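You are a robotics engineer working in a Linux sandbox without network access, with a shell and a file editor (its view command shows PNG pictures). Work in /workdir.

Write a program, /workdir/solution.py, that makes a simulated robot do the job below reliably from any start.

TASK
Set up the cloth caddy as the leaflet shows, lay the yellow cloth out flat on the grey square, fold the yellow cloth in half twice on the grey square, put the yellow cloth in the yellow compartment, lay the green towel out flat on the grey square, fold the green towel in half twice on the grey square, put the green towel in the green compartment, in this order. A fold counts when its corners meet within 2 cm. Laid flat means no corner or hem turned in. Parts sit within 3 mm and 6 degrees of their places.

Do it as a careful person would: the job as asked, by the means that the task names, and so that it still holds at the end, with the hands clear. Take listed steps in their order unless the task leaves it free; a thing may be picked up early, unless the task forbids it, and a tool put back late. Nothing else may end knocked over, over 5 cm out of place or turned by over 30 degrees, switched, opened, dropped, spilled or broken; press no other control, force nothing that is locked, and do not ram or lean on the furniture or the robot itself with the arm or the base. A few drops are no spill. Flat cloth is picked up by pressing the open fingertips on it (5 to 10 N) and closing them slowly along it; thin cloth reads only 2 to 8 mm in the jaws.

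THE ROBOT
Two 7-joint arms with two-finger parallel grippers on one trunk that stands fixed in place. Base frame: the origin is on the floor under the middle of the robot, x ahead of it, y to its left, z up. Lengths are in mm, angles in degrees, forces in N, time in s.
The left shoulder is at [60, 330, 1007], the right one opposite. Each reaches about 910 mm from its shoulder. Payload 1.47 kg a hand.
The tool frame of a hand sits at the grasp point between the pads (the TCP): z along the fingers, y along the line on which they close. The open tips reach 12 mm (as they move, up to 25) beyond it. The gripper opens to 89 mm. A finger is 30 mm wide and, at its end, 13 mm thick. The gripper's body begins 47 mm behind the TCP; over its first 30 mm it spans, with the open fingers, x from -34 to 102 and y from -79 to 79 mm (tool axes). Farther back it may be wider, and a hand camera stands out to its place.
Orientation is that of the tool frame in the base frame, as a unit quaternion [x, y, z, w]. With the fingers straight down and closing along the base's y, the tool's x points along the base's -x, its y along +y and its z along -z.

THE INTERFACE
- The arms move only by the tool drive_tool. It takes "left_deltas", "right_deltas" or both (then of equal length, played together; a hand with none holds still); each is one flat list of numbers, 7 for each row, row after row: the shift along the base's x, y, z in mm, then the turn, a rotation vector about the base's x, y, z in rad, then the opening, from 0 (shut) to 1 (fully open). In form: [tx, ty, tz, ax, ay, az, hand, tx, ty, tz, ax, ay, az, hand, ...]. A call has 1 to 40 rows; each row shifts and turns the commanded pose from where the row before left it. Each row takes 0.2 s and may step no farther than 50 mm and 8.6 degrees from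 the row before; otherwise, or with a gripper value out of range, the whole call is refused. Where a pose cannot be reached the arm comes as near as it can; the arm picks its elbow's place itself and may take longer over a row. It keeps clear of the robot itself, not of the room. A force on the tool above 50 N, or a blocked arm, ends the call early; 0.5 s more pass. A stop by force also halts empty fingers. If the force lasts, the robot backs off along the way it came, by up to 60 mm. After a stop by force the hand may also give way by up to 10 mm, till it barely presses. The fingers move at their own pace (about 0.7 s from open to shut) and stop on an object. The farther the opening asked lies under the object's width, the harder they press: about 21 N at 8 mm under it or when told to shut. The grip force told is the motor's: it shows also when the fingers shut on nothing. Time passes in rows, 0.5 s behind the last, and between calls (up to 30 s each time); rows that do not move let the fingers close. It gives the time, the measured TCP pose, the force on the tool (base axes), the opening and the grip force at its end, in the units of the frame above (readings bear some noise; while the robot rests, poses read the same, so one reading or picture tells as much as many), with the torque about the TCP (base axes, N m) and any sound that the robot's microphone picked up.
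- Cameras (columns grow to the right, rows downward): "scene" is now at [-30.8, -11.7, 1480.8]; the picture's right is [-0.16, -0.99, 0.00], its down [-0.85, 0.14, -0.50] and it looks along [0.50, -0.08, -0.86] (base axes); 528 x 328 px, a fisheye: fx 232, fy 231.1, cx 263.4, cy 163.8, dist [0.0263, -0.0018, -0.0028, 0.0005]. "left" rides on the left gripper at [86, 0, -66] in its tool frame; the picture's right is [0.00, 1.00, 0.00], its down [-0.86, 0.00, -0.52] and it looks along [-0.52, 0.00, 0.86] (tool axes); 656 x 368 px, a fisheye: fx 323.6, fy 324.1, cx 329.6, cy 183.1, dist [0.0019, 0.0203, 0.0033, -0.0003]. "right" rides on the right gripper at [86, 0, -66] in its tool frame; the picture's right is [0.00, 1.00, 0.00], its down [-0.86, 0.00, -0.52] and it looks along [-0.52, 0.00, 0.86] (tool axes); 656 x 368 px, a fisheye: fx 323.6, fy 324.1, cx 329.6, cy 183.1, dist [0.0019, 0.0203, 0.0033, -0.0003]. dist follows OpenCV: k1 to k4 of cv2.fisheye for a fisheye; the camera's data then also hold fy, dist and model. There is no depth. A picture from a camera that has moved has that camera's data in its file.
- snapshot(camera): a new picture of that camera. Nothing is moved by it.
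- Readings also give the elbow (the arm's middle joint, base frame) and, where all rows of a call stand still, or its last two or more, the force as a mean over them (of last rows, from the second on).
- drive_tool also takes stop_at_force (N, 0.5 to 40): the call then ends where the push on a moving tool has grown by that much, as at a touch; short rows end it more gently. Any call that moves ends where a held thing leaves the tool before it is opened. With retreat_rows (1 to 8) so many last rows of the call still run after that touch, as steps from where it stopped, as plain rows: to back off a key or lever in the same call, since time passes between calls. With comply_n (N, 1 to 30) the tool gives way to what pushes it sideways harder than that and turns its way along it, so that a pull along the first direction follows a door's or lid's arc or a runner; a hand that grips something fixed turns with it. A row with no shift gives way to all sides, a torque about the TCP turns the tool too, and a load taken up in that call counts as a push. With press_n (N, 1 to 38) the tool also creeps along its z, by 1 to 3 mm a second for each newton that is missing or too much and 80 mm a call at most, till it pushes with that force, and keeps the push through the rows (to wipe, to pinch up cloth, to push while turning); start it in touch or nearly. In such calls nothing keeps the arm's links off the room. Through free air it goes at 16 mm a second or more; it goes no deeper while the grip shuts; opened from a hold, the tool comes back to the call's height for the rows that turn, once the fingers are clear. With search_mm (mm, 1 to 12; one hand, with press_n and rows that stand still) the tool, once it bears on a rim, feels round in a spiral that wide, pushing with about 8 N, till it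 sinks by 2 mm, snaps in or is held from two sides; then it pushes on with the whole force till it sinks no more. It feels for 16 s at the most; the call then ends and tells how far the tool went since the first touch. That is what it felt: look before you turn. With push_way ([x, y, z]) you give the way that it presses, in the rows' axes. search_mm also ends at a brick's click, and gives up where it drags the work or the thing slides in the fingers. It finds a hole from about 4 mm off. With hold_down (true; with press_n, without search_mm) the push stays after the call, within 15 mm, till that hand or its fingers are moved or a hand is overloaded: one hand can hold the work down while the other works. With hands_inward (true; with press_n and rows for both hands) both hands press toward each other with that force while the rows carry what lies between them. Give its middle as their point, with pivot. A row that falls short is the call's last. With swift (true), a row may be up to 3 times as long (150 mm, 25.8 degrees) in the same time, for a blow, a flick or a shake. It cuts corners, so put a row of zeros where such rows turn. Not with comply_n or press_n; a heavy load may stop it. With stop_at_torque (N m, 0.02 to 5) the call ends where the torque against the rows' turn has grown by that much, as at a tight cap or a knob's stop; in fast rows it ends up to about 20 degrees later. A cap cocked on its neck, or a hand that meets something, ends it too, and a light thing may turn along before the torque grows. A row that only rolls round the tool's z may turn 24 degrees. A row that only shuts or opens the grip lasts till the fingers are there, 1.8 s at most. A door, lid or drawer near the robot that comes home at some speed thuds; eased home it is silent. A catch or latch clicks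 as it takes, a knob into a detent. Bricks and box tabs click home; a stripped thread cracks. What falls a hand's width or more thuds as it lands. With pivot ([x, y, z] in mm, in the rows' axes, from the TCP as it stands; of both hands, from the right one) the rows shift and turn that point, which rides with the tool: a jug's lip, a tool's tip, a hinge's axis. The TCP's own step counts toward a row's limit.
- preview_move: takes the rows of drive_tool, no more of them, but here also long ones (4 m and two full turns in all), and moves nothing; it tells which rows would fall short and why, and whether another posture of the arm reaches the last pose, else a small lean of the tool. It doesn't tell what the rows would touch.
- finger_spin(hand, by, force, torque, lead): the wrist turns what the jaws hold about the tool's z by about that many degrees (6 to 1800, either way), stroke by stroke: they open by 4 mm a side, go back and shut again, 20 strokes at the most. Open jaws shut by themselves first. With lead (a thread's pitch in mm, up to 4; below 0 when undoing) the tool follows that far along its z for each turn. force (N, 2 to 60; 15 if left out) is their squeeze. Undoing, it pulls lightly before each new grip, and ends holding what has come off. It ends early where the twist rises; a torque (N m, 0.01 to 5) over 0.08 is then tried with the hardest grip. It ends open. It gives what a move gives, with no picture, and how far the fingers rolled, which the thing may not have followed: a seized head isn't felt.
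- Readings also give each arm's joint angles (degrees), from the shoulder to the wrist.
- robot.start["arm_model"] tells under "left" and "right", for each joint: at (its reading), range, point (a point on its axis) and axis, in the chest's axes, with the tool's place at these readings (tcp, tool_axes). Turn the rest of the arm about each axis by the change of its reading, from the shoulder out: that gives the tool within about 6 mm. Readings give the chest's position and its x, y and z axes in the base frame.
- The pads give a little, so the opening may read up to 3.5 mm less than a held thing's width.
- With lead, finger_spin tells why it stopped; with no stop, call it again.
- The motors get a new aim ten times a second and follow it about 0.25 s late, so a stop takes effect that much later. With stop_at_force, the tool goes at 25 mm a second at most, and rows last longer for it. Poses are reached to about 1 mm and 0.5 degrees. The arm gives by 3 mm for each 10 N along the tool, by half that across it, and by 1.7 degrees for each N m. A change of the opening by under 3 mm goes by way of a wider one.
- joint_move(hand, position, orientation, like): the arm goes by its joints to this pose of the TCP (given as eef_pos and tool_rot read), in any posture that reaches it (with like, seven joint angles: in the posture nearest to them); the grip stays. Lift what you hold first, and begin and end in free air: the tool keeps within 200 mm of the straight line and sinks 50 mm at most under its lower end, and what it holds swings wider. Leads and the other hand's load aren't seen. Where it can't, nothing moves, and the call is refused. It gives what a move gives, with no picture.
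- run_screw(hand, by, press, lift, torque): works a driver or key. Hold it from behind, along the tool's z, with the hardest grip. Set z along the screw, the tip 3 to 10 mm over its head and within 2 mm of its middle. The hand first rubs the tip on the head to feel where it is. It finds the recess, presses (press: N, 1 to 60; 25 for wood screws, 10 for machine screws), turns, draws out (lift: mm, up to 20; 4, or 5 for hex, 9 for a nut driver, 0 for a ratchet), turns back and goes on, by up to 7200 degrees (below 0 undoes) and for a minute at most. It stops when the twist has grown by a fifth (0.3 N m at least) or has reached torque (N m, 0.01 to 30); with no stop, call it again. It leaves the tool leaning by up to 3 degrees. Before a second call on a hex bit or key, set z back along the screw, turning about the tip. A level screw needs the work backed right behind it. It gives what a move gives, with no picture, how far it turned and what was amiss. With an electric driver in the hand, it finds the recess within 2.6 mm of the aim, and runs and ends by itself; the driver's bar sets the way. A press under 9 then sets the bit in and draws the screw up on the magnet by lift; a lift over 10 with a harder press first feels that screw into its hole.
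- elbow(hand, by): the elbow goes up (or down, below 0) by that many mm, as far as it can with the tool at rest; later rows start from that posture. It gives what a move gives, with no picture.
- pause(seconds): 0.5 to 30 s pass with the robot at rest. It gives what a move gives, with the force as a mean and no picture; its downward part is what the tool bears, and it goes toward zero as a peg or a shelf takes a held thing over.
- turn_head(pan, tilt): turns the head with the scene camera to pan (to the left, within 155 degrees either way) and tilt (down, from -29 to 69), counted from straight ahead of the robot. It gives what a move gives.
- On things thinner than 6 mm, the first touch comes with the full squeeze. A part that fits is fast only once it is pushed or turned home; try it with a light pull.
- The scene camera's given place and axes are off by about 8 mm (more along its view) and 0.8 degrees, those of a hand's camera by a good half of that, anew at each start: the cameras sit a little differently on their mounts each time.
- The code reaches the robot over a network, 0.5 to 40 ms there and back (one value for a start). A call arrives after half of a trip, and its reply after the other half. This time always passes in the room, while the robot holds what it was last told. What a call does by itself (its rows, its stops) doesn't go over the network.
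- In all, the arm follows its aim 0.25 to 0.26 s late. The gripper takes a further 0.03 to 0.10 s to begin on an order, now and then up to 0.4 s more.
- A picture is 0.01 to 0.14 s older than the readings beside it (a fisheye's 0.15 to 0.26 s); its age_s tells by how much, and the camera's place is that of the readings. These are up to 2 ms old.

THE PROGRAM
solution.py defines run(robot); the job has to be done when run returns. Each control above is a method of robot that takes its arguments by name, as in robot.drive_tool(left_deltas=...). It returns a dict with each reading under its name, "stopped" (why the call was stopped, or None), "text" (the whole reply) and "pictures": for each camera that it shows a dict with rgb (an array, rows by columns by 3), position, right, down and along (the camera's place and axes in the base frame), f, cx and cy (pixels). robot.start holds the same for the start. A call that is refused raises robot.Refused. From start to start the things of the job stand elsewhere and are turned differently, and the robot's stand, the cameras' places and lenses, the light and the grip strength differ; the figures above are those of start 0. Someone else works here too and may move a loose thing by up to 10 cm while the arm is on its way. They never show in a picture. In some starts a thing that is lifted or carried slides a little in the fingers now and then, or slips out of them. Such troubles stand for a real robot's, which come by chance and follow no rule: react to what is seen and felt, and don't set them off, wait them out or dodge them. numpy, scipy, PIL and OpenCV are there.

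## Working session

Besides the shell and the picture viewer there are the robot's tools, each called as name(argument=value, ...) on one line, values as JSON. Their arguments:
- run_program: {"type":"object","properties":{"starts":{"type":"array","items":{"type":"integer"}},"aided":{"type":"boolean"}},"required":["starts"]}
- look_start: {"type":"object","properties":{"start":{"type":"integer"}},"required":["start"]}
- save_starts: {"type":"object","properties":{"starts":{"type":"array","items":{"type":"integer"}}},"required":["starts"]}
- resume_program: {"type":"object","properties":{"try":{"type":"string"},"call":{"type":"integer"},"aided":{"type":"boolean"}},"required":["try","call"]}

Start 0 reads:
time: 0.0
left_eef_pos: [442.3, 135.5, 1052.2]
left_tool_rot: [0.0, 1.0, 0.0, 0.0]
left_ft_force: [0.8, -0.5, 0.6]
left_wrist_torque: [-0.03, 0.02, 0.01]
left_opening: 88.8
left_finger_force: 0.1
left_joint angles: [51.3, -10.6, -22.2, 113.4, -4.1, 76.5, -149.6]
left_elbow: [73.5, 349.4, 1305.0]
right_eef_pos: [324.0, -631.2, 1026.4]
right_tool_rot: [0.0, 1.0, 0.0, 0.0]
right_ft_force: [0.0, 0.3, 0.3]
right_wrist_torque: [0.03, 0.02, -0.01]
right_opening: 88.9
right_finger_force: 0.1
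right_joint angles: [-56.8, -15.2, 7.2, 122.7, 2.0, 72.3, 129.5]
right_elbow: [48.3, -304.3, 1301.4]
chest position: [0.0, -0.1, 1006.9]
chest axes: [[1.0, -0.0004, 0.0], [0.0004, 1.0, 0.0], [0.0, 0.0, 1.0]]
head pan, tilt: [-9.3, 59.8]
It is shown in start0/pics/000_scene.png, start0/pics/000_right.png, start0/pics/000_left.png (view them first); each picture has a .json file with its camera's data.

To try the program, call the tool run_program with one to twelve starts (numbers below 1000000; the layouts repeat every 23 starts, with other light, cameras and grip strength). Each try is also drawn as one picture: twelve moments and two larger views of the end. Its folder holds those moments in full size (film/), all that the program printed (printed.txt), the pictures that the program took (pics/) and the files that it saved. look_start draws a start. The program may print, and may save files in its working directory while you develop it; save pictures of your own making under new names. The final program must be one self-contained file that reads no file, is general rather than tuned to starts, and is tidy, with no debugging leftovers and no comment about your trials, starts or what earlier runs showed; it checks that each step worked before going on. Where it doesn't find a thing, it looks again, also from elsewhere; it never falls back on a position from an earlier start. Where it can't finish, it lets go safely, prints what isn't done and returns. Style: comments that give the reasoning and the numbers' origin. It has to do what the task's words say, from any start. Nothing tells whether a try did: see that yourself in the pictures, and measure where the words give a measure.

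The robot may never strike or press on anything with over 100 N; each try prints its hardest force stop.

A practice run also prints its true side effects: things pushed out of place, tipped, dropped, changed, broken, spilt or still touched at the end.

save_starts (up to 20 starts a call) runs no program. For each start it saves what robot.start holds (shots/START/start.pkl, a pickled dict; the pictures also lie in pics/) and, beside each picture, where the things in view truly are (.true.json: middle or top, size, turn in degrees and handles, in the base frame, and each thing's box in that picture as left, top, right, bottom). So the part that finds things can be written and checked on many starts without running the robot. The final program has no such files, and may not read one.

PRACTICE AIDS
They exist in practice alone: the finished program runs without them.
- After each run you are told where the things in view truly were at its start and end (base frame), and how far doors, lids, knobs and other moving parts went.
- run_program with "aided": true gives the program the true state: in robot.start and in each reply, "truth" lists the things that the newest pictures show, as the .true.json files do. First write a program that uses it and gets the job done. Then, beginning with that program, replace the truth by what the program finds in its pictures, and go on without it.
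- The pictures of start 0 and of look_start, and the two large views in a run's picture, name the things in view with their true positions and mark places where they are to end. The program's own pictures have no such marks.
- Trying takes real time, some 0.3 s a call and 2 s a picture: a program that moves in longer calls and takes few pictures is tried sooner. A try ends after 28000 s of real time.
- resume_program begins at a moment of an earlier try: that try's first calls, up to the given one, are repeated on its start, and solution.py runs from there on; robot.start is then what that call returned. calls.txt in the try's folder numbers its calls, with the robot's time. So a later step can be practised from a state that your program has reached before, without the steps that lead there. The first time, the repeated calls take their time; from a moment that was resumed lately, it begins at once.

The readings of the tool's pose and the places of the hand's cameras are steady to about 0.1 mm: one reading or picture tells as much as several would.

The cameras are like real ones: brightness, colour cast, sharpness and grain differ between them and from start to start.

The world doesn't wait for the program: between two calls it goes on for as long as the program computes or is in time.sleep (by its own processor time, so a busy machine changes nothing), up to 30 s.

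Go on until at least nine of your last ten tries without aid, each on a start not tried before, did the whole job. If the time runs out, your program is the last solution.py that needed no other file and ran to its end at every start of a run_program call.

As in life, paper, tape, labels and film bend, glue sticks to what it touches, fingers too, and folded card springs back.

```bash
cd /workdir; ls -laR . | head -50; cat start0/pics/*.json; nproc; free -g; python3 -c "import cv2, scipy, numpy; print(cv2.__version__, scipy.__version__, numpy.__version__)"; python3 --version; pip list 2>/dev/null
```

```text
.:
total 16
drwxr-xr-x  4 agent agent 4096 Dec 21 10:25 .
drwxr-xr-x 22 root  root  4096 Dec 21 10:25 ..
drwxr-xr-x  2 agent agent 4096 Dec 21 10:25 pics
drwxr-xr-x  3 agent agent 4096 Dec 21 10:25 start0

./pics:
total 8
drwxr-xr-x 2 agent agent 4096 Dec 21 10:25 .
drwxr-xr-x 4 agent agent 4096 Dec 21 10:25 ..

./start0:
total 12
drwxr-xr-x 3 agent agent 4096 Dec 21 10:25 .
drwxr-xr-x 4 agent agent 4096 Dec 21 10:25 ..
drwxr-xr-x 2 agent agent 4096 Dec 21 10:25 pics

./start0/pics:
total 776
drwxr-xr-x 2 agent agent   4096 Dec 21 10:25 .
drwxr-xr-x 3 agent agent   4096 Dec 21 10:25 ..
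-rw-r--r-- 1 agent agent    271 Jan  1  1970 000_left.json
-rw-r--r-- 1 agent agent 284138 Jan  1  1970 000_left.png
-rw-r--r-- 1 agent agent    272 Jan  1  1970 000_right.json
-rw-r--r-- 1 agent agent 258456 Jan  1  1970 000_right.png
-rw-r--r-- 1 agent agent    274 Jan  1  1970 000_scene.json
-rw-r--r-- 1 agent agent 222086 Jan  1  1970 000_scene.png
{"position": [356.0, 134.6, 1119.6], "right": [0.0015, 1.0, -0.0008], "down": [0.8551, -0.0009, 0.5184], "along": [0.5184, -0.0015, -0.8551], "f": 323.6, "cx": 329.6, "cy": 183.1, "fy": 324.1, "dist": [0.0019, 0.0203, 0.0033, -0.0003], "model": "fisheye", "age_s": 0.234}{"position": [237.5, -631.6, 1092.7], "right": [0.0007, 1.0, -0.0011], "down": [0.8549, -0.0001, 0.5188], "along": [0.5188, -0.0013, -0.8549], "f": 323.6, "cx": 329.6, "cy": 183.1, "fy": 324.1, "dist": [0.0019, 0.0203, 0.0033, -0.0003], "model": "fisheye", "age_s": 0.236}{"position": [-30.8, -11.7, 1480.8], "right": [-0.1628, -0.9867, 0.0], "down": [-0.8526, 0.1407, -0.5033], "along": [0.4965, -0.0819, -0.8641], "f": 232.0, "cx": 263.4, "cy": 163.8, "fy": 231.1, "dist": [0.0263, -0.0018, -0.0028, 0.0005], "model": "fisheye", "age_s": 0.233}2
               total        used        free      shared  buff/cache   available
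Mem:               3           0           3           0           0           3
Swap:              0           0           0
4.12.0 1.16.1 2.3.5
Python 3.13.15
```

View /workdir/start0/pics/000_scene.png

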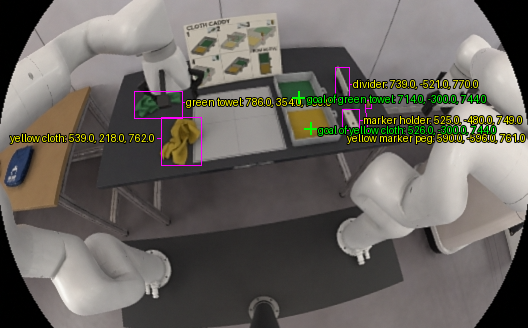

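View /workdir/start0/pics/000_right.png

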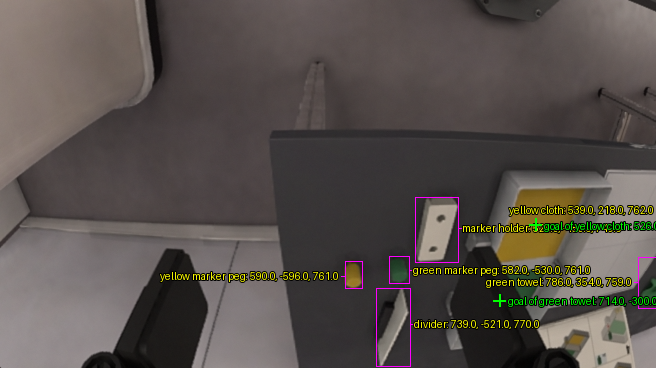

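View /workdir/start0/pics/000_left.png

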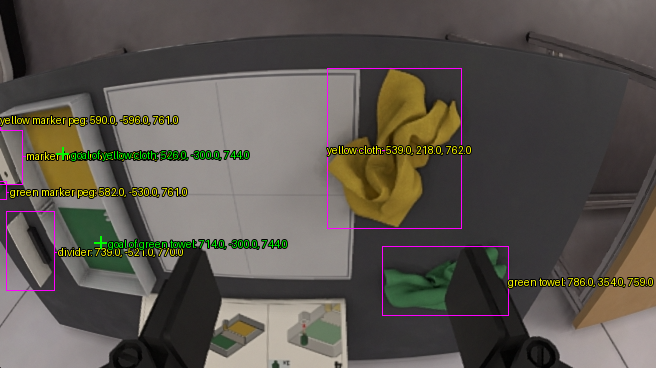

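save_starts(starts=[0,1,2,3,4,5,6,7,8,9,10,11])

```text
shots/0: start.pkl, pics/000_scene.true.json, pics/000_right.true.json, pics/000_left.true.json
shots/1: start.pkl, pics/000_scene.true.json, pics/000_right.true.json, pics/000_left.true.json
shots/2: start.pkl, pics/000_scene.true.json, pics/000_right.true.json, pics/000_left.true.json
shots/3: start.pkl, pics/000_scene.true.json, pics/000_right.true.json, pics/000_left.true.json
shots/4: start.pkl, pics/000_scene.true.json, pics/000_right.true.json, pics/000_left.true.json
shots/5: start.pkl, pics/000_scene.true.json, pics/000_right.true.json, pics/000_left.true.json
shots/6: start.pkl, pics/000_scene.true.json, pics/000_right.true.json, pics/000_left.true.json
shots/7: start.pkl, pics/000_scene.true.json, pics/000_right.true.json, pics/000_left.true.json
shots/8: start.pkl, pics/000_scene.true.json, pics/000_right.true.json, pics/000_left.true.json
shots/9: start.pkl, pics/000_scene.true.json, pics/000_right.true.json, pics/000_left.true.json
shots/10: start.pkl, pics/000_scene.true.json, pics/000_right.true.json, pics/000_left.true.json
shots/11: start.pkl, pics/000_scene.true.json, pics/000_right.true.json, pics/000_left.true.json
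```

```bash
cd /workdir; ls -R shots/0; cat shots/0/pics/*.true.json; python3 -c "
import pickle
d=pickle.load(open('shots/0/start.pkl','rb'))
for k,v in d.items():
    if k=='pictures':
        for c,p in v.items(): print(c,{a:(b if a!='rgb' else b.shape) for a,b in p.items()})
    else: print(k,':',v)
"
```

```text
shots/0:
pics
start.pkl

shots/0/pics:
000_left.json
000_left.png
000_left.true.json
000_right.json
000_right.png
000_right.true.json
000_scene.json
000_scene.png
000_scene.true.json
{"time_s": 0.0, "things": [{"name": "divider", "centre": [739.0, -521.0, 770.0], "size": [178.0, 4.0, 50.0], "yaw": -7.0, "tilt": 0, "foot_top_z": [745.0, 795.0], "box": [6, 211, 54, 290]}, {"name": "yellow marker peg", "centre": [590.0, -596.0, 761.0], "size": [22.0, 22.0, 42.0], "yaw": 106.0, "tilt": 0, "foot_top_z": [740.0, 782.0], "box": [-26, 185, -8, 202]}, {"name": "green marker peg", "centre": [582.0, -530.0, 761.0], "size": [22.0, 22.0, 42.0], "yaw": 14.0, "tilt": 0, "foot_top_z": [740.0, 782.0], "box": [-12, 181, 6, 199]}, {"name": "yellow cloth", "centre": [539.0, 218.0, 762.0], "corners": [[549.0, 131.0, 765.0], [663.0, 237.0, 742.0], [463.0, 291.0, 741.0], [427.0, 206.0, 741.0]], "top_z": 807.0, "box": [327, 68, 461, 228]}, {"name": "grey square", "top": [605.0, -5.0, 740.0], "size": [350.0, 350.0], "yaw": -90.0}, {"name": "yellow compartment", "top": [526.0, -300.0, 744.0], "size": [176.0, 178.0], "yaw": -90.0}, {"name": "green towel", "centre": [786.0, 354.0, 759.0], "corners": [[826.0, 240.0, 750.0], [895.0, 410.0, 743.0], [755.0, 453.0, 755.0], [755.0, 224.0, 746.0]], "top_z": 797.0, "box": [382, 246, 508, 315]}, {"name": "green compartment", "top": [714.0, -300.0, 744.0], "size": [176.0, 178.0], "yaw": -90.0}, {"name": "marker holder", "centre": [525.0, -480.0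, 749.0], "size": [40.0, 100.0, 18.0], "yaw": -90.0, "tilt": 0, "foot_top_z": [740.0, 758.0], "box": [-16, 130, 22, 184]}]}{"time_s": 0.0, "things": [{"name": "divider", "centre": [739.0, -521.0, 770.0], "size": [178.0, 4.0, 50.0], "yaw": -7.0, "tilt": 0, "foot_top_z": [745.0, 795.0], "box": [376, 288, 410, 366]}, {"name": "yellow marker peg", "centre": [590.0, -596.0, 761.0], "size": [22.0, 22.0, 42.0], "yaw": 106.0, "tilt": 0, "foot_top_z": [740.0, 782.0], "box": [345, 261, 362, 288]}, {"name": "green marker peg", "centre": [582.0, -530.0, 761.0], "size": [22.0, 22.0, 42.0], "yaw": 14.0, "tilt": 0, "foot_top_z": [740.0, 782.0], "box": [389, 256, 409, 283]}, {"name": "yellow cloth", "centre": [539.0, 218.0, 762.0], "corners": [[549.0, 131.0, 765.0], [663.0, 237.0, 742.0], [463.0, 291.0, 741.0], [427.0, 206.0, 741.0]], "top_z": 807.0, "box": [661, 169, 712, 254]}, {"name": "grey square", "top": [605.0, -5.0, 740.0], "size": [350.0, 350.0], "yaw": -90.0}, {"name": "yellow compartment", "top": [526.0, -300.0, 744.0], "size": [176.0, 178.0], "yaw": -90.0}, {"name": "green towel", "centre": [786.0, 354.0, 759.0], "corners": [[826.0, 240.0, 750.0], [895.0, 410.0, 743.0], [755.0, 453.0, 755.0], [755.0, 224.0, 746.0]], "top_z": 797.0, "box": [638, 257, 699, 308]}, {"name": "green compartment", "top": [714.0, -300.0, 744.0], "size": [176.0, 178.0], "yaw": -90.0}, {"name": "marker holder", "centre": [525.0, -480.0, 749.0], "size": [40.0, 100.0, 18.0], "yaw": -90.0, "tilt": 0, "foot_top_z": [740.0, 758.0], "box": [415, 197, 458, 262]}]}{"time_s": 0.0, "things": [{"name": "divider", "centre": [739.0, -521.0, 770.0], "size": [178.0, 4.0, 50.0], "yaw": -7.0, "tilt": 0, "foot_top_z": [745.0, 795.0], "box": [335, 67, 349, 99]}, {"name": "yellow marker peg", "centre": [590.0, -596.0, 761.0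], "size": [22.0, 22.0, 42.0], "yaw": 106.0, "tilt": 0, "foot_top_z": [740.0, 782.0], "box": [365, 100, 371, 108]}, {"name": "green marker peg", "centre": [582.0, -530.0, 761.0], "size": [22.0, 22.0, 42.0], "yaw": 14.0, "tilt": 0, "foot_top_z": [740.0, 782.0]}, {"name": "yellow cloth", "centre": [539.0, 218.0, 762.0], "corners": [[549.0, 131.0, 765.0], [663.0, 237.0, 742.0], [463.0, 291.0, 741.0], [427.0, 206.0, 741.0]], "top_z": 807.0, "box": [161, 117, 201, 165]}, {"name": "grey square", "top": [605.0, -5.0, 740.0], "size": [350.0, 350.0], "yaw": -90.0}, {"name": "yellow compartment", "top": [526.0, -300.0, 744.0], "size": [176.0, 178.0], "yaw": -90.0}, {"name": "green towel", "centre": [786.0, 354.0, 759.0], "corners": [[826.0, 240.0, 750.0], [895.0, 410.0, 743.0], [755.0, 453.0, 755.0], [755.0, 224.0, 746.0]], "top_z": 797.0, "box": [134, 91, 182, 118]}, {"name": "green compartment", "top": [714.0, -300.0, 744.0], "size": [176.0, 178.0], "yaw": -90.0}, {"name": "marker holder", "centre": [525.0, -480.0, 749.0], "size": [40.0, 100.0, 18.0], "yaw": -90.0, "tilt": 0, "foot_top_z": [740.0, 758.0], "box": [342, 109, 359, 130]}]}stopped : None
text : time: 0.0
left_eef_pos: [442.3, 135.5, 1052.2]
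left_tool_rot: [0.0, 1.0, 0.0, 0.0]
left_ft_force: [0.8, -0.5, 0.6]
left_wrist_torque: [-0.03, 0.02, 0.01]
left_opening: 88.8
left_finger_force: 0.1
left_joint angles: [51.3, -10.6, -22.2, 113.4, -4.1, 76.5, -149.6]
left_elbow: [73.5, 349.4, 1305.0]
right_eef_pos: [324.0, -631.2, 1026.4]
right_tool_rot: [0.0, 1.0, 0.0, 0.0]
right_ft_force: [0.0, 0.3, 0.3]
right_wrist_torque: [0.03, 0.02, -0.01]
right_opening: 88.9
right_finger_force: 0.1
right_joint angles: [-56.8, -15.2, 7.2, 122.7, 2.0, 72.3, 129.5]
right_elbow: [48.3, -304.3, 1301.4]
chest position: [0.0, -0.1, 1006.9]
chest axes: [[1.0, -0.0004, 0.0], [0.0004, 1.0, 0.0], [0.0, 0.0, 1.0]]
head pan, tilt: [-9.3, 59.8]
time : 0.0
left_eef_pos : [442.3, 135.5, 1052.2]
left_tool_rot : [0.0, 1.0, 0.0, 0.0]
left_ft_force : [0.8, -0.5, 0.6]
left_wrist_torque : [-0.03, 0.02, 0.01]
left_opening : 88.8
left_finger_force : 0.1
left_joint angles : [51.3, -10.6, -22.2, 113.4, -4.1, 76.5, -149.6]
left_elbow : [73.5, 349.4, 1305.0]
right_eef_pos : [324.0, -631.2, 1026.4]
right_tool_rot : [0.0, 1.0, 0.0, 0.0]
right_ft_force : [0.0, 0.3, 0.3]
right_wrist_torque : [0.03, 0.02, -0.01]
right_opening : 88.9
right_finger_force : 0.1
right_joint angles : [-56.8, -15.2, 7.2, 122.7, 2.0, 72.3, 129.5]
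right_elbow : [48.3, -304.3, 1301.4]
chest position : [0.0, -0.1, 1006.9]
chest axes : [[1.0, -0.0004, 0.0], [0.0004, 1.0, 0.0], [0.0, 0.0, 1.0]]
head pan, tilt : [-9.3, 59.8]
scene {'position': array([ -30.8,  -11.7, 1480.8]), 'right': array([-0.1628, -0.9867,  0.    ]), 'down': array([-0.8526,  0.1407, -0.5033]), 'along': array([ 0.4965, -0.0819, -0.8641]), 'f': 232.0, 'cx': 263.4, 'cy': 163.8, 'fy': 231.1, 'dist': array([ 0.0263, -0.0018, -0.0028,  0.0005]), 'model': 'fisheye', 'age_s': 0.233, 'rgb': (328, 528, 3)}
right {'position': array([ 237.5, -631.6, 1092.7]), 'right': array([ 7.0e-04,  1.0e+00, -1.1e-03]), 'down': array([ 8.549e-01, -1.000e-04,  5.188e-01]), 'along': array([ 0.5188, -0.0013, -0.8549]), 'f': 323.6, 'cx': 329.6, 'cy': 183.1, 'fy': 324.1, 'dist': array([ 0.0019,  0.0203,  0.0033, -0.0003]), 'model': 'fisheye', 'age_s': 0.236, 'rgb': (368, 656, 3)}
left {'position': array([ 356. ,  134.6, 1119.6]), 'right': array([ 1.5e-03,  1.0e+00, -8.0e-04]), 'down': array([ 0.8551, -0.0009,  0.5184]), 'along': array([ 0.5184, -0.0015, -0.8551]), 'f': 323.6, 'cx': 329.6, 'cy': 183.1, 'fy': 324.1, 'dist': array([ 0.0019,  0.0203,  0.0033, -0.0003]), 'model': 'fisheye', 'age_s': 0.234, 'rgb': (368, 656, 3)}
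arm_model : {'left': {'at': [51.31, -10.62, -22.16, 113.4, -4.09, 76.5, -149.58], 'range': [[-175.0, 175.0], [-116.0, 118.0], [-175.0, 175.0], [-3.0, 181.0], [-175.0, 175.0], [-95.0, 178.0], [-175.0, 175.0]], 'point': [[60.0, 330.0, 0.0], [60.0, 330.0, 0.0], [26.2, 372.1, 288.0], [71.6, 347.2, 296.9], [377.0, 174.1, 292.0], [377.0, 174.1, 292.0], [442.5, 135.6, 195.0]], 'axis': [[0.0, 0.0, -1.0], [0.7805, 0.6252, 0.0], [0.1152, -0.1438, -0.9829], [0.4911, 0.8683, -0.0695], [-0.8382, 0.4927, 0.2338], [0.5067, 0.8621, -0.0001], [0.0003, -0.0001, 1.0]], 'slides': [False, False, False, False, False, False, False], 'tcp': [442.5, 135.6, 45.2], 'tool_axes': [[-1.0, 0.0004, 0.0003], [0.0004, 1.0, 0.0001], [-0.0003, 0.0001, -1.0]]}, 'right': {'at': [-56.84, -15.18, 7.22, 122.73, 1.98, 72.33, 129.53], 'range': [[-175.0, 175.0], [-116.0, 118.0], [-175.0, 175.0], [-3.0, 181.0], [-175.0, 175.0], [-95.0, 178.0], [-175.0, 175.0]], 'point': [[60.0, -330.0, 0.0], [60.0, -330.0, 0.0], [18.0, -265.8, 282.8], [51.1, -304.3, 296.4], [275.8, -572.4, 266.3], [275.8, -572.4, 266.3], [324.2, -631.0, 169.3]], 'axis': [[0.0, 0.0, 1.0], [0.8372, 0.5469, 0.0], [-0.1432, 0.2192, 0.9651], [0.7642, 0.6442, -0.0329], [0.6065, -0.735, -0.3034], [0.7713, 0.6365, -0.0001], [0.0, -0.0001, -1.0]], 'slides': [False, False, False, False, False, False, False], 'tcp': [324.2, -631.0, 19.5], 'tool_axes': [[-1.0, 0.0, 0.0], [0.0, 1.0, -0.0001], [0.0, -0.0001, -1.0]]}}
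```

save_starts(starts=[12,13,14,15,16,17,18,19,20,21,22])

```text
shots/12: start.pkl, pics/000_scene.true.json, pics/000_right.true.json, pics/000_left.true.json
shots/13: start.pkl, pics/000_scene.true.json, pics/000_right.true.json, pics/000_left.true.json
shots/14: start.pkl, pics/000_scene.true.json, pics/000_right.true.json, pics/000_left.true.json
shots/15: start.pkl, pics/000_scene.true.json, pics/000_right.true.json, pics/000_left.true.json
shots/16: start.pkl, pics/000_scene.true.json, pics/000_right.true.json, pics/000_left.true.json
shots/17: start.pkl, pics/000_scene.true.json, pics/000_right.true.json, pics/000_left.true.json
shots/18: start.pkl, pics/000_scene.true.json, pics/000_right.true.json, pics/000_left.true.json
shots/19: start.pkl, pics/000_scene.true.json, pics/000_right.true.json, pics/000_left.true.json
shots/20: start.pkl, pics/000_scene.true.json, pics/000_right.true.json, pics/000_left.true.json
shots/21: start.pkl, pics/000_scene.true.json, pics/000_right.true.json, pics/000_left.true.json
shots/22: start.pkl, pics/000_scene.true.json, pics/000_right.true.json, pics/000_left.true.json
```

```bash
cd /workdir; mkdir -p dev; cat > dev/summ.py <<'E'
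import pickle, json, numpy as np, cv2
ims=[]
for s in range(23):
    d=pickle.load(open(f'shots/{s}/start.pkl','rb'))
    T={}
    for c in ['scene','left','right']:
        for t in json.load(open(f'shots/{s}/pics/000_{c}.true.json'))['things']: T[t['name']]=t
    print('==',s,d['left_eef_pos'],d['right_eef_pos'],d['head pan, tilt'],d['chest position'],d['pictures']['scene']['position'])
    for n in sorted(T):
        t=dict(T[n]); t.pop('box',None); t.pop('name')
        print('   ',n,*[f"{k}={v}".replace('.0','') for k,v in t.items() if k not in('corners','tilt')])
    ims.append(d['pictures']['scene']['rgb'])
ims.append(ims[0]*0)
for k in range(2):
    m=np.vstack([np.hstack(ims[k*12+r*3:k*12+r*3+3]) for r in range(4)])
    cv2.imwrite(f'dev/scenes{k}.png',m[...,::-1])
E
python3 dev/summ.py
```

```text
== 0 [442.3, 135.5, 1052.2] [324.0, -631.2, 1026.4] [-9.3, 59.8] [0.0, -0.1, 1006.9] [ -30.8  -11.7 1480.8]
    divider centre=[739, -521, 770] size=[178, 4, 50] yaw=-7 foot_top_z=[745, 795]
    green compartment top=[714, -300, 744] size=[176, 178] yaw=-90
    green marker peg centre=[582, -530, 761] size=[22, 22, 42] yaw=14 foot_top_z=[740, 782]
    green towel centre=[786, 354, 759] top_z=797
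    grey square top=[605, -5, 740] size=[350, 350] yaw=-90
    marker holder centre=[525, -480, 749] size=[40, 100, 18] yaw=-90 foot_top_z=[740, 758]
    yellow cloth centre=[539, 218, 762] top_z=807
    yellow compartment top=[526, -300, 744] size=[176, 178] yaw=-90
    yellow marker peg centre=[590, -596, 761] size=[22, 22, 42] yaw=106 foot_top_z=[740, 782]
== 1 [531.4, 92.2, 1020.2] [277.0, -666.6, 1010.3] [-11.6, 45.1] [0.1, 0.1, 1007.1] [ -15.2  -17.9 1501.5]
    divider centre=[724, -602, 770] size=[178, 4, 50] yaw=-1 foot_top_z=[745, 795]
    green compartment top=[714, -400, 744] size=[176, 178] yaw=-90
    green marker peg centre=[431, -628, 761] size=[22, 22, 42] yaw=-150 foot_top_z=[740, 782]
    green towel centre=[773, 208, 758] top_z=794
    grey square top=[605, -105, 740] size=[350, 350] yaw=-90
    marker holder centre=[525, -580, 749] size=[40, 100, 18] yaw=-90 foot_top_z=[740, 758]
    yellow cloth centre=[537, 207, 757] top_z=793
    yellow compartment top=[526, -400, 744] size=[176, 178] yaw=-90
    yellow marker peg centre=[625, -657, 761] size=[22, 22, 42] yaw=-112 foot_top_z=[740, 782]
== 2 [383.0, 81.7, 1086.9] [403.4, -226.8, 1091.3] [-18.6, 45.2] [-0.1, -0.0, 1006.9] [ -18.1  -28.2 1501.3]
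    cloth caddy centre=[620, -363, 762] size=[214, 376, 45] yaw=-90 foot_top_z=[740, 785]
    divider centre=[714, -561, 770] size=[178, 4, 50] yaw=34 foot_top_z=[745, 795]
    green compartment top=[714, -350, 744] size=[176, 178] yaw=-90
    green marker peg centre=[548, -619, 751] size=[22, 22, 42] yaw=-39 foot_top_z=[738, 764]
    green towel centre=[789, 264, 757] top_z=798
    grey square top=[605, -55, 740] size=[350, 350] yaw=-90
    yellow cloth centre=[536, 214, 755] top_z=789
    yellow compartment top=[526, -350, 744] size=[176, 178] yaw=-90
    yellow marker peg centre=[417, -567, 761] size=[22, 22, 42] yaw=-145 foot_top_z=[740, 782]
== 3 [457.7, 69.6, 991.4] [302.0, -649.1, 1018.7] [-12.5, 52.7] [0.2, 0.0, 1007.1] [ -23.2  -17.4 1490.2]
    divider centre=[739, -569, 770] size=[178, 4, 50] yaw=-24 foot_top_z=[745, 795]
    green compartment top=[714, -350, 744] size=[176, 178] yaw=-90
    green marker peg centre=[438, -555, 761] size=[22, 22, 42] yaw=67 foot_top_z=[740, 782]
    green towel centre=[769, 258, 758] top_z=794
    grey square top=[605, -55, 740] size=[350, 350] yaw=-90
    marker holder centre=[525, -530, 749] size=[40, 100, 18] yaw=-90 foot_top_z=[740, 758]
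    yellow cloth centre=[514, 287, 757] top_z=803
    yellow compartment top=[526, -350, 744] size=[176, 178] yaw=-90
    yellow marker peg centre=[510, -583, 761] size=[22, 22, 42] yaw=-26 foot_top_z=[740, 782]
== 4 [453.3, 92.6, 986.9] [302.7, -648.5, 1086.8] [3.5, 48.0] [0.1, 0.1, 1006.8] [ -16.4    5.3 1497. ]
    divider centre=[729, -552, 770] size=[178, 4, 50] yaw=-1 foot_top_z=[745, 795]
    green compartment top=[714, -350, 744] size=[176, 178] yaw=-90
    green marker peg centre=[453, -551, 761] size=[22, 22, 42] yaw=149 foot_top_z=[740, 782]
    green towel centre=[781, 273, 759] top_z=796
    grey square top=[605, -55, 740] size=[350, 350] yaw=-90
    marker holder centre=[525, -530, 749] size=[40, 100, 18] yaw=-90 foot_top_z=[740, 758]
    yellow cloth centre=[547, 284, 758] top_z=791
    yellow compartment top=[526, -350, 744] size=[176, 178] yaw=-90
    yellow marker peg centre=[555, -589, 761] size=[22, 22, 42] yaw=-112 foot_top_z=[740, 782]
== 5 [440.7, 141.1, 997.5] [348.3, -608.0, 1089.7] [9.2, 55.3] [0.1, -0.0, 1007.1] [ -25.3   12.4 1486.6]
    divider centre=[776, -426, 770] size=[178, 4, 50] yaw=-3 foot_top_z=[745, 795]
    green compartment top=[714, -250, 744] size=[176, 178] yaw=-90
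    green marker peg centre=[729, -565, 761] size=[22, 22, 42] yaw=67 foot_top_z=[740, 782]
    green towel centre=[785, 368, 760] top_z=798
    grey square top=[605, 45, 740] size=[350, 350] yaw=-90
    marker holder centre=[575, -426, 749] size=[40, 100, 18] yaw=-75 foot_top_z=[740, 758]
    yellow cloth centre=[552, 352, 759] top_z=801
    yellow compartment top=[526, -250, 744] size=[176, 178] yaw=-90
    yellow marker peg centre=[614, -488, 751] size=[22, 22, 42] yaw=-170 foot_top_z=[738, 764]
== 6 [384.8, 72.2, 1075.5] [277.4, -666.2, 1023.5] [-18.8, 47.2] [0.1, -0.1, 1007.1] [ -20.   -27.8 1498.3]
    divider centre=[684, -604, 770] size=[178, 4, 50] yaw=28 foot_top_z=[745, 795]
    green compartment top=[714, -400, 744] size=[176, 178] yaw=-90
    green marker peg centre=[498, -684, 761] size=[22, 22, 42] yaw=165 foot_top_z=[740, 782]
    green towel centre=[792, 206, 758] top_z=798
    grey square top=[605, -105, 740] size=[350, 350] yaw=-90
    marker holder centre=[502, -590, 749] size=[40, 100, 18] yaw=-103 foot_top_z=[740, 758]
    yellow cloth centre=[538, 152, 756] top_z=798
    yellow compartment top=[526, -400, 744] size=[176, 178] yaw=-90
    yellow marker peg centre=[536, -552, 751] size=[22, 22, 42] yaw=172 foot_top_z=[738, 764]
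== 7 [438.0, 149.6, 1036.1] [402.3, -228.7, 1031.0] [-7.1, 57.0] [0.0, -0.0, 1006.9] [ -26.9   -9.3 1484.4]
    cloth caddy centre=[620, -363, 762] size=[214, 376, 45] yaw=-90 foot_top_z=[740, 785]
    divider centre=[679, -523, 770] size=[178, 4, 50] yaw=-1 foot_top_z=[745, 795]
    green compartment top=[714, -350, 744] size=[176, 178] yaw=-90
    green marker peg centre=[485, -611, 751] size=[22, 22, 42] yaw=4 foot_top_z=[738, 764]
    green towel centre=[770, 283, 758] top_z=798
    grey square top=[605, -55, 740] size=[350, 350] yaw=-90
    marker holder centre=[480, -546, 749] size=[40, 100, 18] yaw=-86 foot_top_z=[740, 758]
    yellow cloth centre=[553, 172, 758] top_z=801
    yellow compartment top=[526, -350, 744] size=[176, 178] yaw=-90
    yellow marker peg centre=[655, -598, 761] size=[22, 22, 42] yaw=-159 foot_top_z=[740, 782]
== 8 [380.5, 92.2, 1087.4] [400.2, -232.9, 1091.7] [-5.1, 47.3] [0.0, 0.0, 1007.1] [ -15.8   -7.7 1498.2]
    cloth caddy centre=[620, -363, 762] size=[214, 376, 45] yaw=-90 foot_top_z=[740, 785]
    divider centre=[676, -542, 770] size=[178, 4, 50] yaw=-35 foot_top_z=[745, 795]
    green compartment top=[714, -350, 744] size=[176, 178] yaw=-90
    green marker peg centre=[433, -541, 761] size=[22, 22, 42] yaw=-164 foot_top_z=[740, 782]
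    green towel centre=[775, 284, 759] top_z=794
    grey square top=[605, -55, 740] size=[350, 350] yaw=-90
    yellow cloth centre=[534, 263, 756] top_z=797
    yellow compartment top=[526, -350, 744] size=[176, 178] yaw=-90
    yellow marker peg centre=[492, -607, 761] size=[22, 22, 42] yaw=112 foot_top_z=[740, 782]
== 9 [481.5, 114.4, 1042.1] [409.8, -215.5, 1080.7] [3.3, 29.4] [-0.1, -0.1, 1007.1] [  -2.3    5.8 1527.4]
    cloth caddy centre=[620, -363, 762] size=[214, 376, 45] yaw=-90 foot_top_z=[740, 785]
    divider centre=[689, -580, 770] size=[178, 4, 50] yaw=-16 foot_top_z=[745, 795]
    green compartment top=[714, -350, 744] size=[176, 178] yaw=-90
    green marker peg centre=[596, -656, 761] size=[22, 22, 42] yaw=7 foot_top_z=[740, 782]
    green towel centre=[804, 281, 759] top_z=796
    grey square top=[605, -55, 740] size=[350, 350] yaw=-90
    yellow cloth centre=[510, 189, 757] top_z=791
    yellow compartment top=[526, -350, 744] size=[176, 178] yaw=-90
    yellow marker peg centre=[627, -502, 761] size=[22, 22, 42] yaw=3 foot_top_z=[740, 782]
== 10 [388.5, 48.5, 1076.2] [300.7, -649.9, 1041.8] [5.1, 47.4] [-0.1, -0.1, 1007.0] [ -15.9    7.7 1497.9]
    divider centre=[727, -517, 770] size=[178, 4, 50] yaw=10 foot_top_z=[745, 795]
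    green compartment top=[714, -350, 744] size=[176, 178] yaw=-90
    green marker peg centre=[572, -627, 761] size=[22, 22, 42] yaw=49 foot_top_z=[740, 782]
    green towel centre=[789, 248, 757] top_z=799
    grey square top=[605, -55, 740] size=[350, 350] yaw=-90
    marker holder centre=[525, -530, 749] size=[40, 100, 18] yaw=-90 foot_top_z=[740, 758]
    yellow cloth centre=[558, 264, 755] top_z=789
    yellow compartment top=[526, -350, 744] size=[176, 178] yaw=-90
    yellow marker peg centre=[438, -609, 761] size=[22, 22, 42] yaw=63 foot_top_z=[740, 782]
== 11 [453.8, 90.9, 1050.7] [551.8, -345.6, 1007.3] [-0.4, 46.1] [-0.0, 0.1, 1007.1] [-1.43e+01 -6.00e-01  1.50e+03]
    cloth caddy centre=[620, -413, 762] size=[214, 376, 45] yaw=-90 foot_top_z=[740, 785]
    divider centre=[693, -579, 770] size=[178, 4, 50] yaw=14 foot_top_z=[745, 795]
    green compartment top=[714, -400, 744] size=[176, 178] yaw=-90
    green marker peg centre=[580, -684, 761] size=[22, 22, 42] yaw=-147 foot_top_z=[740, 782]
    green towel centre=[754, 216, 758] top_z=798
    grey square top=[605, -105, 740] size=[350, 350] yaw=-90
    leaflet centre=[937, -185, 873] size=[420, 193, 265] yaw=-86 foot_top_z=[740, 1005]
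    marker holder centre=[525, -580, 749] size=[40, 100, 18] yaw=-90 foot_top_z=[740, 758]
    slotted rest centre=[693, -579, 748] size=[100, 40, 16] yaw=14 foot_top_z=[740, 756]
    yellow cloth centre=[537, 225, 757] top_z=795
    yellow compartment top=[526, -400, 744] size=[176, 178] yaw=-90
    yellow marker peg centre=[484, -670, 761] size=[22, 22, 42] yaw=-122 foot_top_z=[740, 782]
== 12 [384.7, 72.1, 1085.5] [275.0, -667.8, 1058.8] [-11.8, 48.7] [0.1, -0.0, 1006.9] [ -18.7  -17.4 1496. ]
    divider centre=[689, -578, 770] size=[178, 4, 50] yaw=22 foot_top_z=[745, 795]
    green compartment top=[714, -400, 744] size=[176, 178] yaw=-90
    green marker peg centre=[442, -687, 761] size=[22, 22, 42] yaw=-9 foot_top_z=[740, 782]
    green towel centre=[783, 243, 757] top_z=798
    grey square top=[605, -105, 740] size=[350, 350] yaw=-90
    marker holder centre=[525, -580, 749] size=[40, 100, 18] yaw=-90 foot_top_z=[740, 758]
    yellow cloth centre=[517, 226, 758] top_z=791
    yellow compartment top=[526, -400, 744] size=[176, 178] yaw=-90
    yellow marker peg centre=[672, -680, 761] size=[22, 22, 42] yaw=-18 foot_top_z=[740, 782]
== 13 [454.5, 88.2, 1032.3] [397.1, -237.8, 1050.3] [-5.3, 56.1] [0.0, 0.0, 1006.9] [ -25.5   -7.  1485.5]
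    cloth caddy centre=[620, -363, 762] size=[214, 376, 45] yaw=-90 foot_top_z=[740, 785]
    divider centre=[713, -573, 770] size=[178, 4, 50] yaw=-13 foot_top_z=[745, 795]
    green compartment top=[714, -350, 744] size=[176, 178] yaw=-90
    green marker peg centre=[495, -646, 761] size=[22, 22, 42] yaw=-156 foot_top_z=[740, 782]
    green towel centre=[725, 200, 759] top_z=799
    grey square top=[605, -55, 740] size=[350, 350] yaw=-90
    marker holder centre=[525, -530, 749] size=[40, 100, 18] yaw=-90 foot_top_z=[740, 758]
    yellow cloth centre=[514, 198, 756] top_z=795
    yellow compartment top=[526, -350, 744] size=[176, 178] yaw=-90
    yellow marker peg centre=[518, -596, 761] size=[22, 22, 42] yaw=-78 foot_top_z=[740, 782]
== 14 [440.4, 142.4, 1002.1] [302.0, -649.2, 1073.1] [-12.3, 50.7] [0.1, -0.2, 1007.1] [ -20.9  -17.7 1493.1]
    divider centre=[706, -513, 770] size=[178, 4, 50] yaw=1 foot_top_z=[745, 795]
    green compartment top=[714, -350, 744] size=[176, 178] yaw=-90
    green marker peg centre=[658, -603, 761] size=[22, 22, 42] yaw=148 foot_top_z=[740, 782]
    green towel centre=[791, 263, 761] top_z=800
    grey square top=[605, -55, 740] size=[350, 350] yaw=-90
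    marker holder centre=[525, -530, 749] size=[40, 100, 18] yaw=-90 foot_top_z=[740, 758]
    yellow cloth centre=[521, 224, 755] top_z=792
    yellow compartment top=[526, -350, 744] size=[176, 178] yaw=-90
    yellow marker peg centre=[438, -621, 761] size=[22, 22, 42] yaw=113 foot_top_z=[740, 782]
== 15 [434.1, 160.5, 1072.9] [438.4, -148.1, 1034.9] [-8.1, 59.1] [-0.1, -0.1, 1007.0] [ -29.6  -10.2 1481.7]
    cloth caddy centre=[620, -263, 762] size=[214, 376, 45] yaw=-90 foot_top_z=[740, 785]
    divider centre=[680, -446, 770] size=[178, 4, 50] yaw=-6 foot_top_z=[745, 795]
    green compartment top=[714, -250, 744] size=[176, 178] yaw=-90
    green marker peg centre=[458, -406, 751] size=[22, 22, 42] yaw=28 foot_top_z=[738, 764]
    green towel centre=[791, 350, 759] top_z=799
    grey square top=[605, 45, 740] size=[350, 350] yaw=-90
    marker holder centre=[480, -465, 749] size=[40, 100, 18] yaw=-69 foot_top_z=[740, 758]
    yellow cloth centre=[540, 296, 756] top_z=796
    yellow compartment top=[526, -250, 744] size=[176, 178] yaw=-90
    yellow marker peg centre=[539, -537, 761] size=[22, 22, 42] yaw=-168 foot_top_z=[740, 782]
== 16 [423.0, 187.5, 1022.5] [434.1, -160.7, 994.3] [-12.2, 60.9] [-0.0, -0.1, 1007.1] [ -32.8  -14.9 1479.4]
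    cloth caddy centre=[620, -263, 762] size=[214, 376, 45] yaw=-90 foot_top_z=[740, 785]
    divider centre=[684, -427, 770] size=[178, 4, 50] yaw=-26 foot_top_z=[745, 795]
    green compartment top=[714, -250, 744] size=[176, 178] yaw=-90
    green marker peg centre=[577, -564, 761] size=[22, 22, 42] yaw=-50 foot_top_z=[740, 782]
    green towel centre=[797, 365, 758] top_z=795
    grey square top=[605, 45, 740] size=[350, 350] yaw=-90
    marker holder centre=[525, -430, 749] size=[40, 100, 18] yaw=-90 foot_top_z=[740, 758]
    slotted rest centre=[684, -427, 748] size=[100, 40, 16] yaw=-26 foot_top_z=[740, 756]
    yellow cloth centre=[541, 349, 756] top_z=793
    yellow compartment top=[526, -250, 744] size=[176, 178] yaw=-90
    yellow marker peg centre=[521, -526, 761] size=[22, 22, 42] yaw=-6 foot_top_z=[740, 782]
== 17 [363.1, 146.9, 1088.7] [573.6, -295.4, 989.3] [-11.9, 66.7] [0.1, 0.1, 1007.1] [ -40.7  -12.9 1472.7]
    cloth caddy centre=[620, -263, 762] size=[214, 376, 45] yaw=-90 foot_top_z=[740, 785]
    divider centre=[775, -439, 770] size=[178, 4, 50] yaw=-23 foot_top_z=[745, 795]
    green compartment top=[714, -250, 744] size=[176, 178] yaw=-90
    green marker peg centre=[445, -446, 761] size=[22, 22, 42] yaw=-18 foot_top_z=[740, 782]
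    green towel centre=[796, 359, 758] top_z=795
    grey square top=[605, 45, 740] size=[350, 350] yaw=-90
    marker holder centre=[525, -430, 749] size=[40, 100, 18] yaw=-90 foot_top_z=[740, 758]
    slotted rest centre=[775, -439, 748] size=[100, 40, 16] yaw=-23 foot_top_z=[740, 756]
    yellow cloth centre=[562, 306, 754] top_z=794
    yellow compartment top=[526, -250, 744] size=[176, 178] yaw=-90
    yellow marker peg centre=[654, -471, 761] size=[22, 22, 42] yaw=-24 foot_top_z=[740, 782]
== 18 [444.7, 127.9, 1028.6] [543.0, -303.8, 992.7] [-8.1, 62.8] [-0.1, 0.0, 1006.9] [ -34.4   -9.6 1477.1]
    cloth caddy centre=[620, -363, 762] size=[214, 376, 45] yaw=-90 foot_top_z=[740, 785]
    divider centre=[711, -519, 770] size=[178, 4, 50] yaw=4 foot_top_z=[745, 795]
    green compartment top=[714, -350, 744] size=[176, 178] yaw=-90
    green marker peg centre=[528, -609, 761] size=[22, 22, 42] yaw=71 foot_top_z=[740, 782]
    green towel centre=[792, 246, 758] top_z=798
    grey square top=[605, -55, 740] size=[350, 350] yaw=-90
    marker holder centre=[525, -530, 749] size=[40, 100, 18] yaw=-90 foot_top_z=[740, 758]
    slotted rest centre=[711, -519, 748] size=[100, 40, 16] yaw=4 foot_top_z=[740, 756]
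    yellow cloth centre=[567, 201, 758] top_z=799
    yellow compartment top=[526, -350, 744] size=[176, 178] yaw=-90
    yellow marker peg centre=[442, -525, 761] size=[22, 22, 42] yaw=-62 foot_top_z=[740, 782]
== 19 [456.1, 78.4, 1040.8] [302.9, -648.4, 1091.0] [-15.9, 37.8] [0.1, 0.0, 1007.0] [ -10.9  -26.  1513.2]
    divider centre=[726, -510, 770] size=[178, 4, 50] yaw=3 foot_top_z=[745, 795]
    green compartment top=[714, -350, 744] size=[176, 178] yaw=-90
    green marker peg centre=[681, -609, 761] size=[22, 22, 42] yaw=147 foot_top_z=[740, 782]
    green towel centre=[789, 286, 759] top_z=797
    grey square top=[605, -55, 740] size=[350, 350] yaw=-90
    marker holder centre=[525, -530, 749] size=[40, 100, 18] yaw=-90 foot_top_z=[740, 758]
    yellow cloth centre=[536, 160, 759] top_z=799
    yellow compartment top=[526, -350, 744] size=[176, 178] yaw=-90
    yellow marker peg centre=[505, -600, 761] size=[22, 22, 42] yaw=-5 foot_top_z=[740, 782]
== 20 [438.7, 146.9, 1003.2] [432.2, -165.9, 1065.3] [-22.5, 42.5] [0.0, -0.1, 1007.1] [ -18.1  -34.8 1505.5]
    cloth caddy centre=[620, -263, 762] size=[214, 376, 45] yaw=-90 foot_top_z=[740, 785]
    divider centre=[697, -438, 770] size=[178, 4, 50] yaw=-24 foot_top_z=[745, 795]
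    green compartment top=[714, -250, 744] size=[176, 178] yaw=-90
    green marker peg centre=[527, -477, 761] size=[22, 22, 42] yaw=-56 foot_top_z=[740, 782]
    green towel centre=[803, 393, 759] top_z=796
    grey square top=[605, 45, 740] size=[350, 350] yaw=-90
    marker holder centre=[525, -430, 749] size=[40, 100, 18] yaw=-90 foot_top_z=[740, 758]
    yellow cloth centre=[530, 332, 757] top_z=796
    yellow compartment top=[526, -250, 744] size=[176, 178] yaw=-90
    yellow marker peg centre=[745, -510, 761] size=[22, 22, 42] yaw=4 foot_top_z=[740, 782]
== 21 [452.8, 95.4, 1018.7] [302.4, -648.8, 1091.0] [-22.9, 37.4] [-0.1, 0.0, 1006.9] [ -14.5  -37.  1513.8]
    divider centre=[746, -545, 770] size=[178, 4, 50] yaw=-20 foot_top_z=[745, 795]
    green compartment top=[714, -350, 744] size=[176, 178] yaw=-90
    green marker peg centre=[554, -610, 761] size=[22, 22, 42] yaw=173 foot_top_z=[740, 782]
    green towel centre=[789, 265, 759] top_z=796
    grey square top=[605, -55, 740] size=[350, 350] yaw=-90
    marker holder centre=[525, -530, 749] size=[40, 100, 18] yaw=-90 foot_top_z=[740, 758]
    yellow cloth centre=[532, 187, 759] top_z=802
    yellow compartment top=[526, -350, 744] size=[176, 178] yaw=-90
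    yellow marker peg centre=[625, -582, 761] size=[22, 22, 42] yaw=40 foot_top_z=[740, 782]
== 22 [457.7, 68.4, 1006.6] [301.4, -649.5, 1086.4] [-10.2, 52.6] [0.0, 0.1, 1006.9] [ -22.4  -14.2 1490.4]
    divider centre=[721, -524, 770] size=[178, 4, 50] yaw=11 foot_top_z=[745, 795]
    green compartment top=[714, -350, 744] size=[176, 178] yaw=-90
    green marker peg centre=[568, -661, 761] size=[22, 22, 42] yaw=-18 foot_top_z=[740, 782]
    green towel centre=[794, 297, 759] top_z=794
    grey square top=[605, -55, 740] size=[350, 350] yaw=-90
    marker holder centre=[525, -530, 749] size=[40, 100, 18] yaw=-90 foot_top_z=[740, 758]
    yellow cloth centre=[544, 277, 760] top_z=799
    yellow compartment top=[526, -350, 744] size=[176, 178] yaw=-90
    yellow marker peg centre=[618, -579, 761] size=[22, 22, 42] yaw=19 foot_top_z=[740, 782]
```

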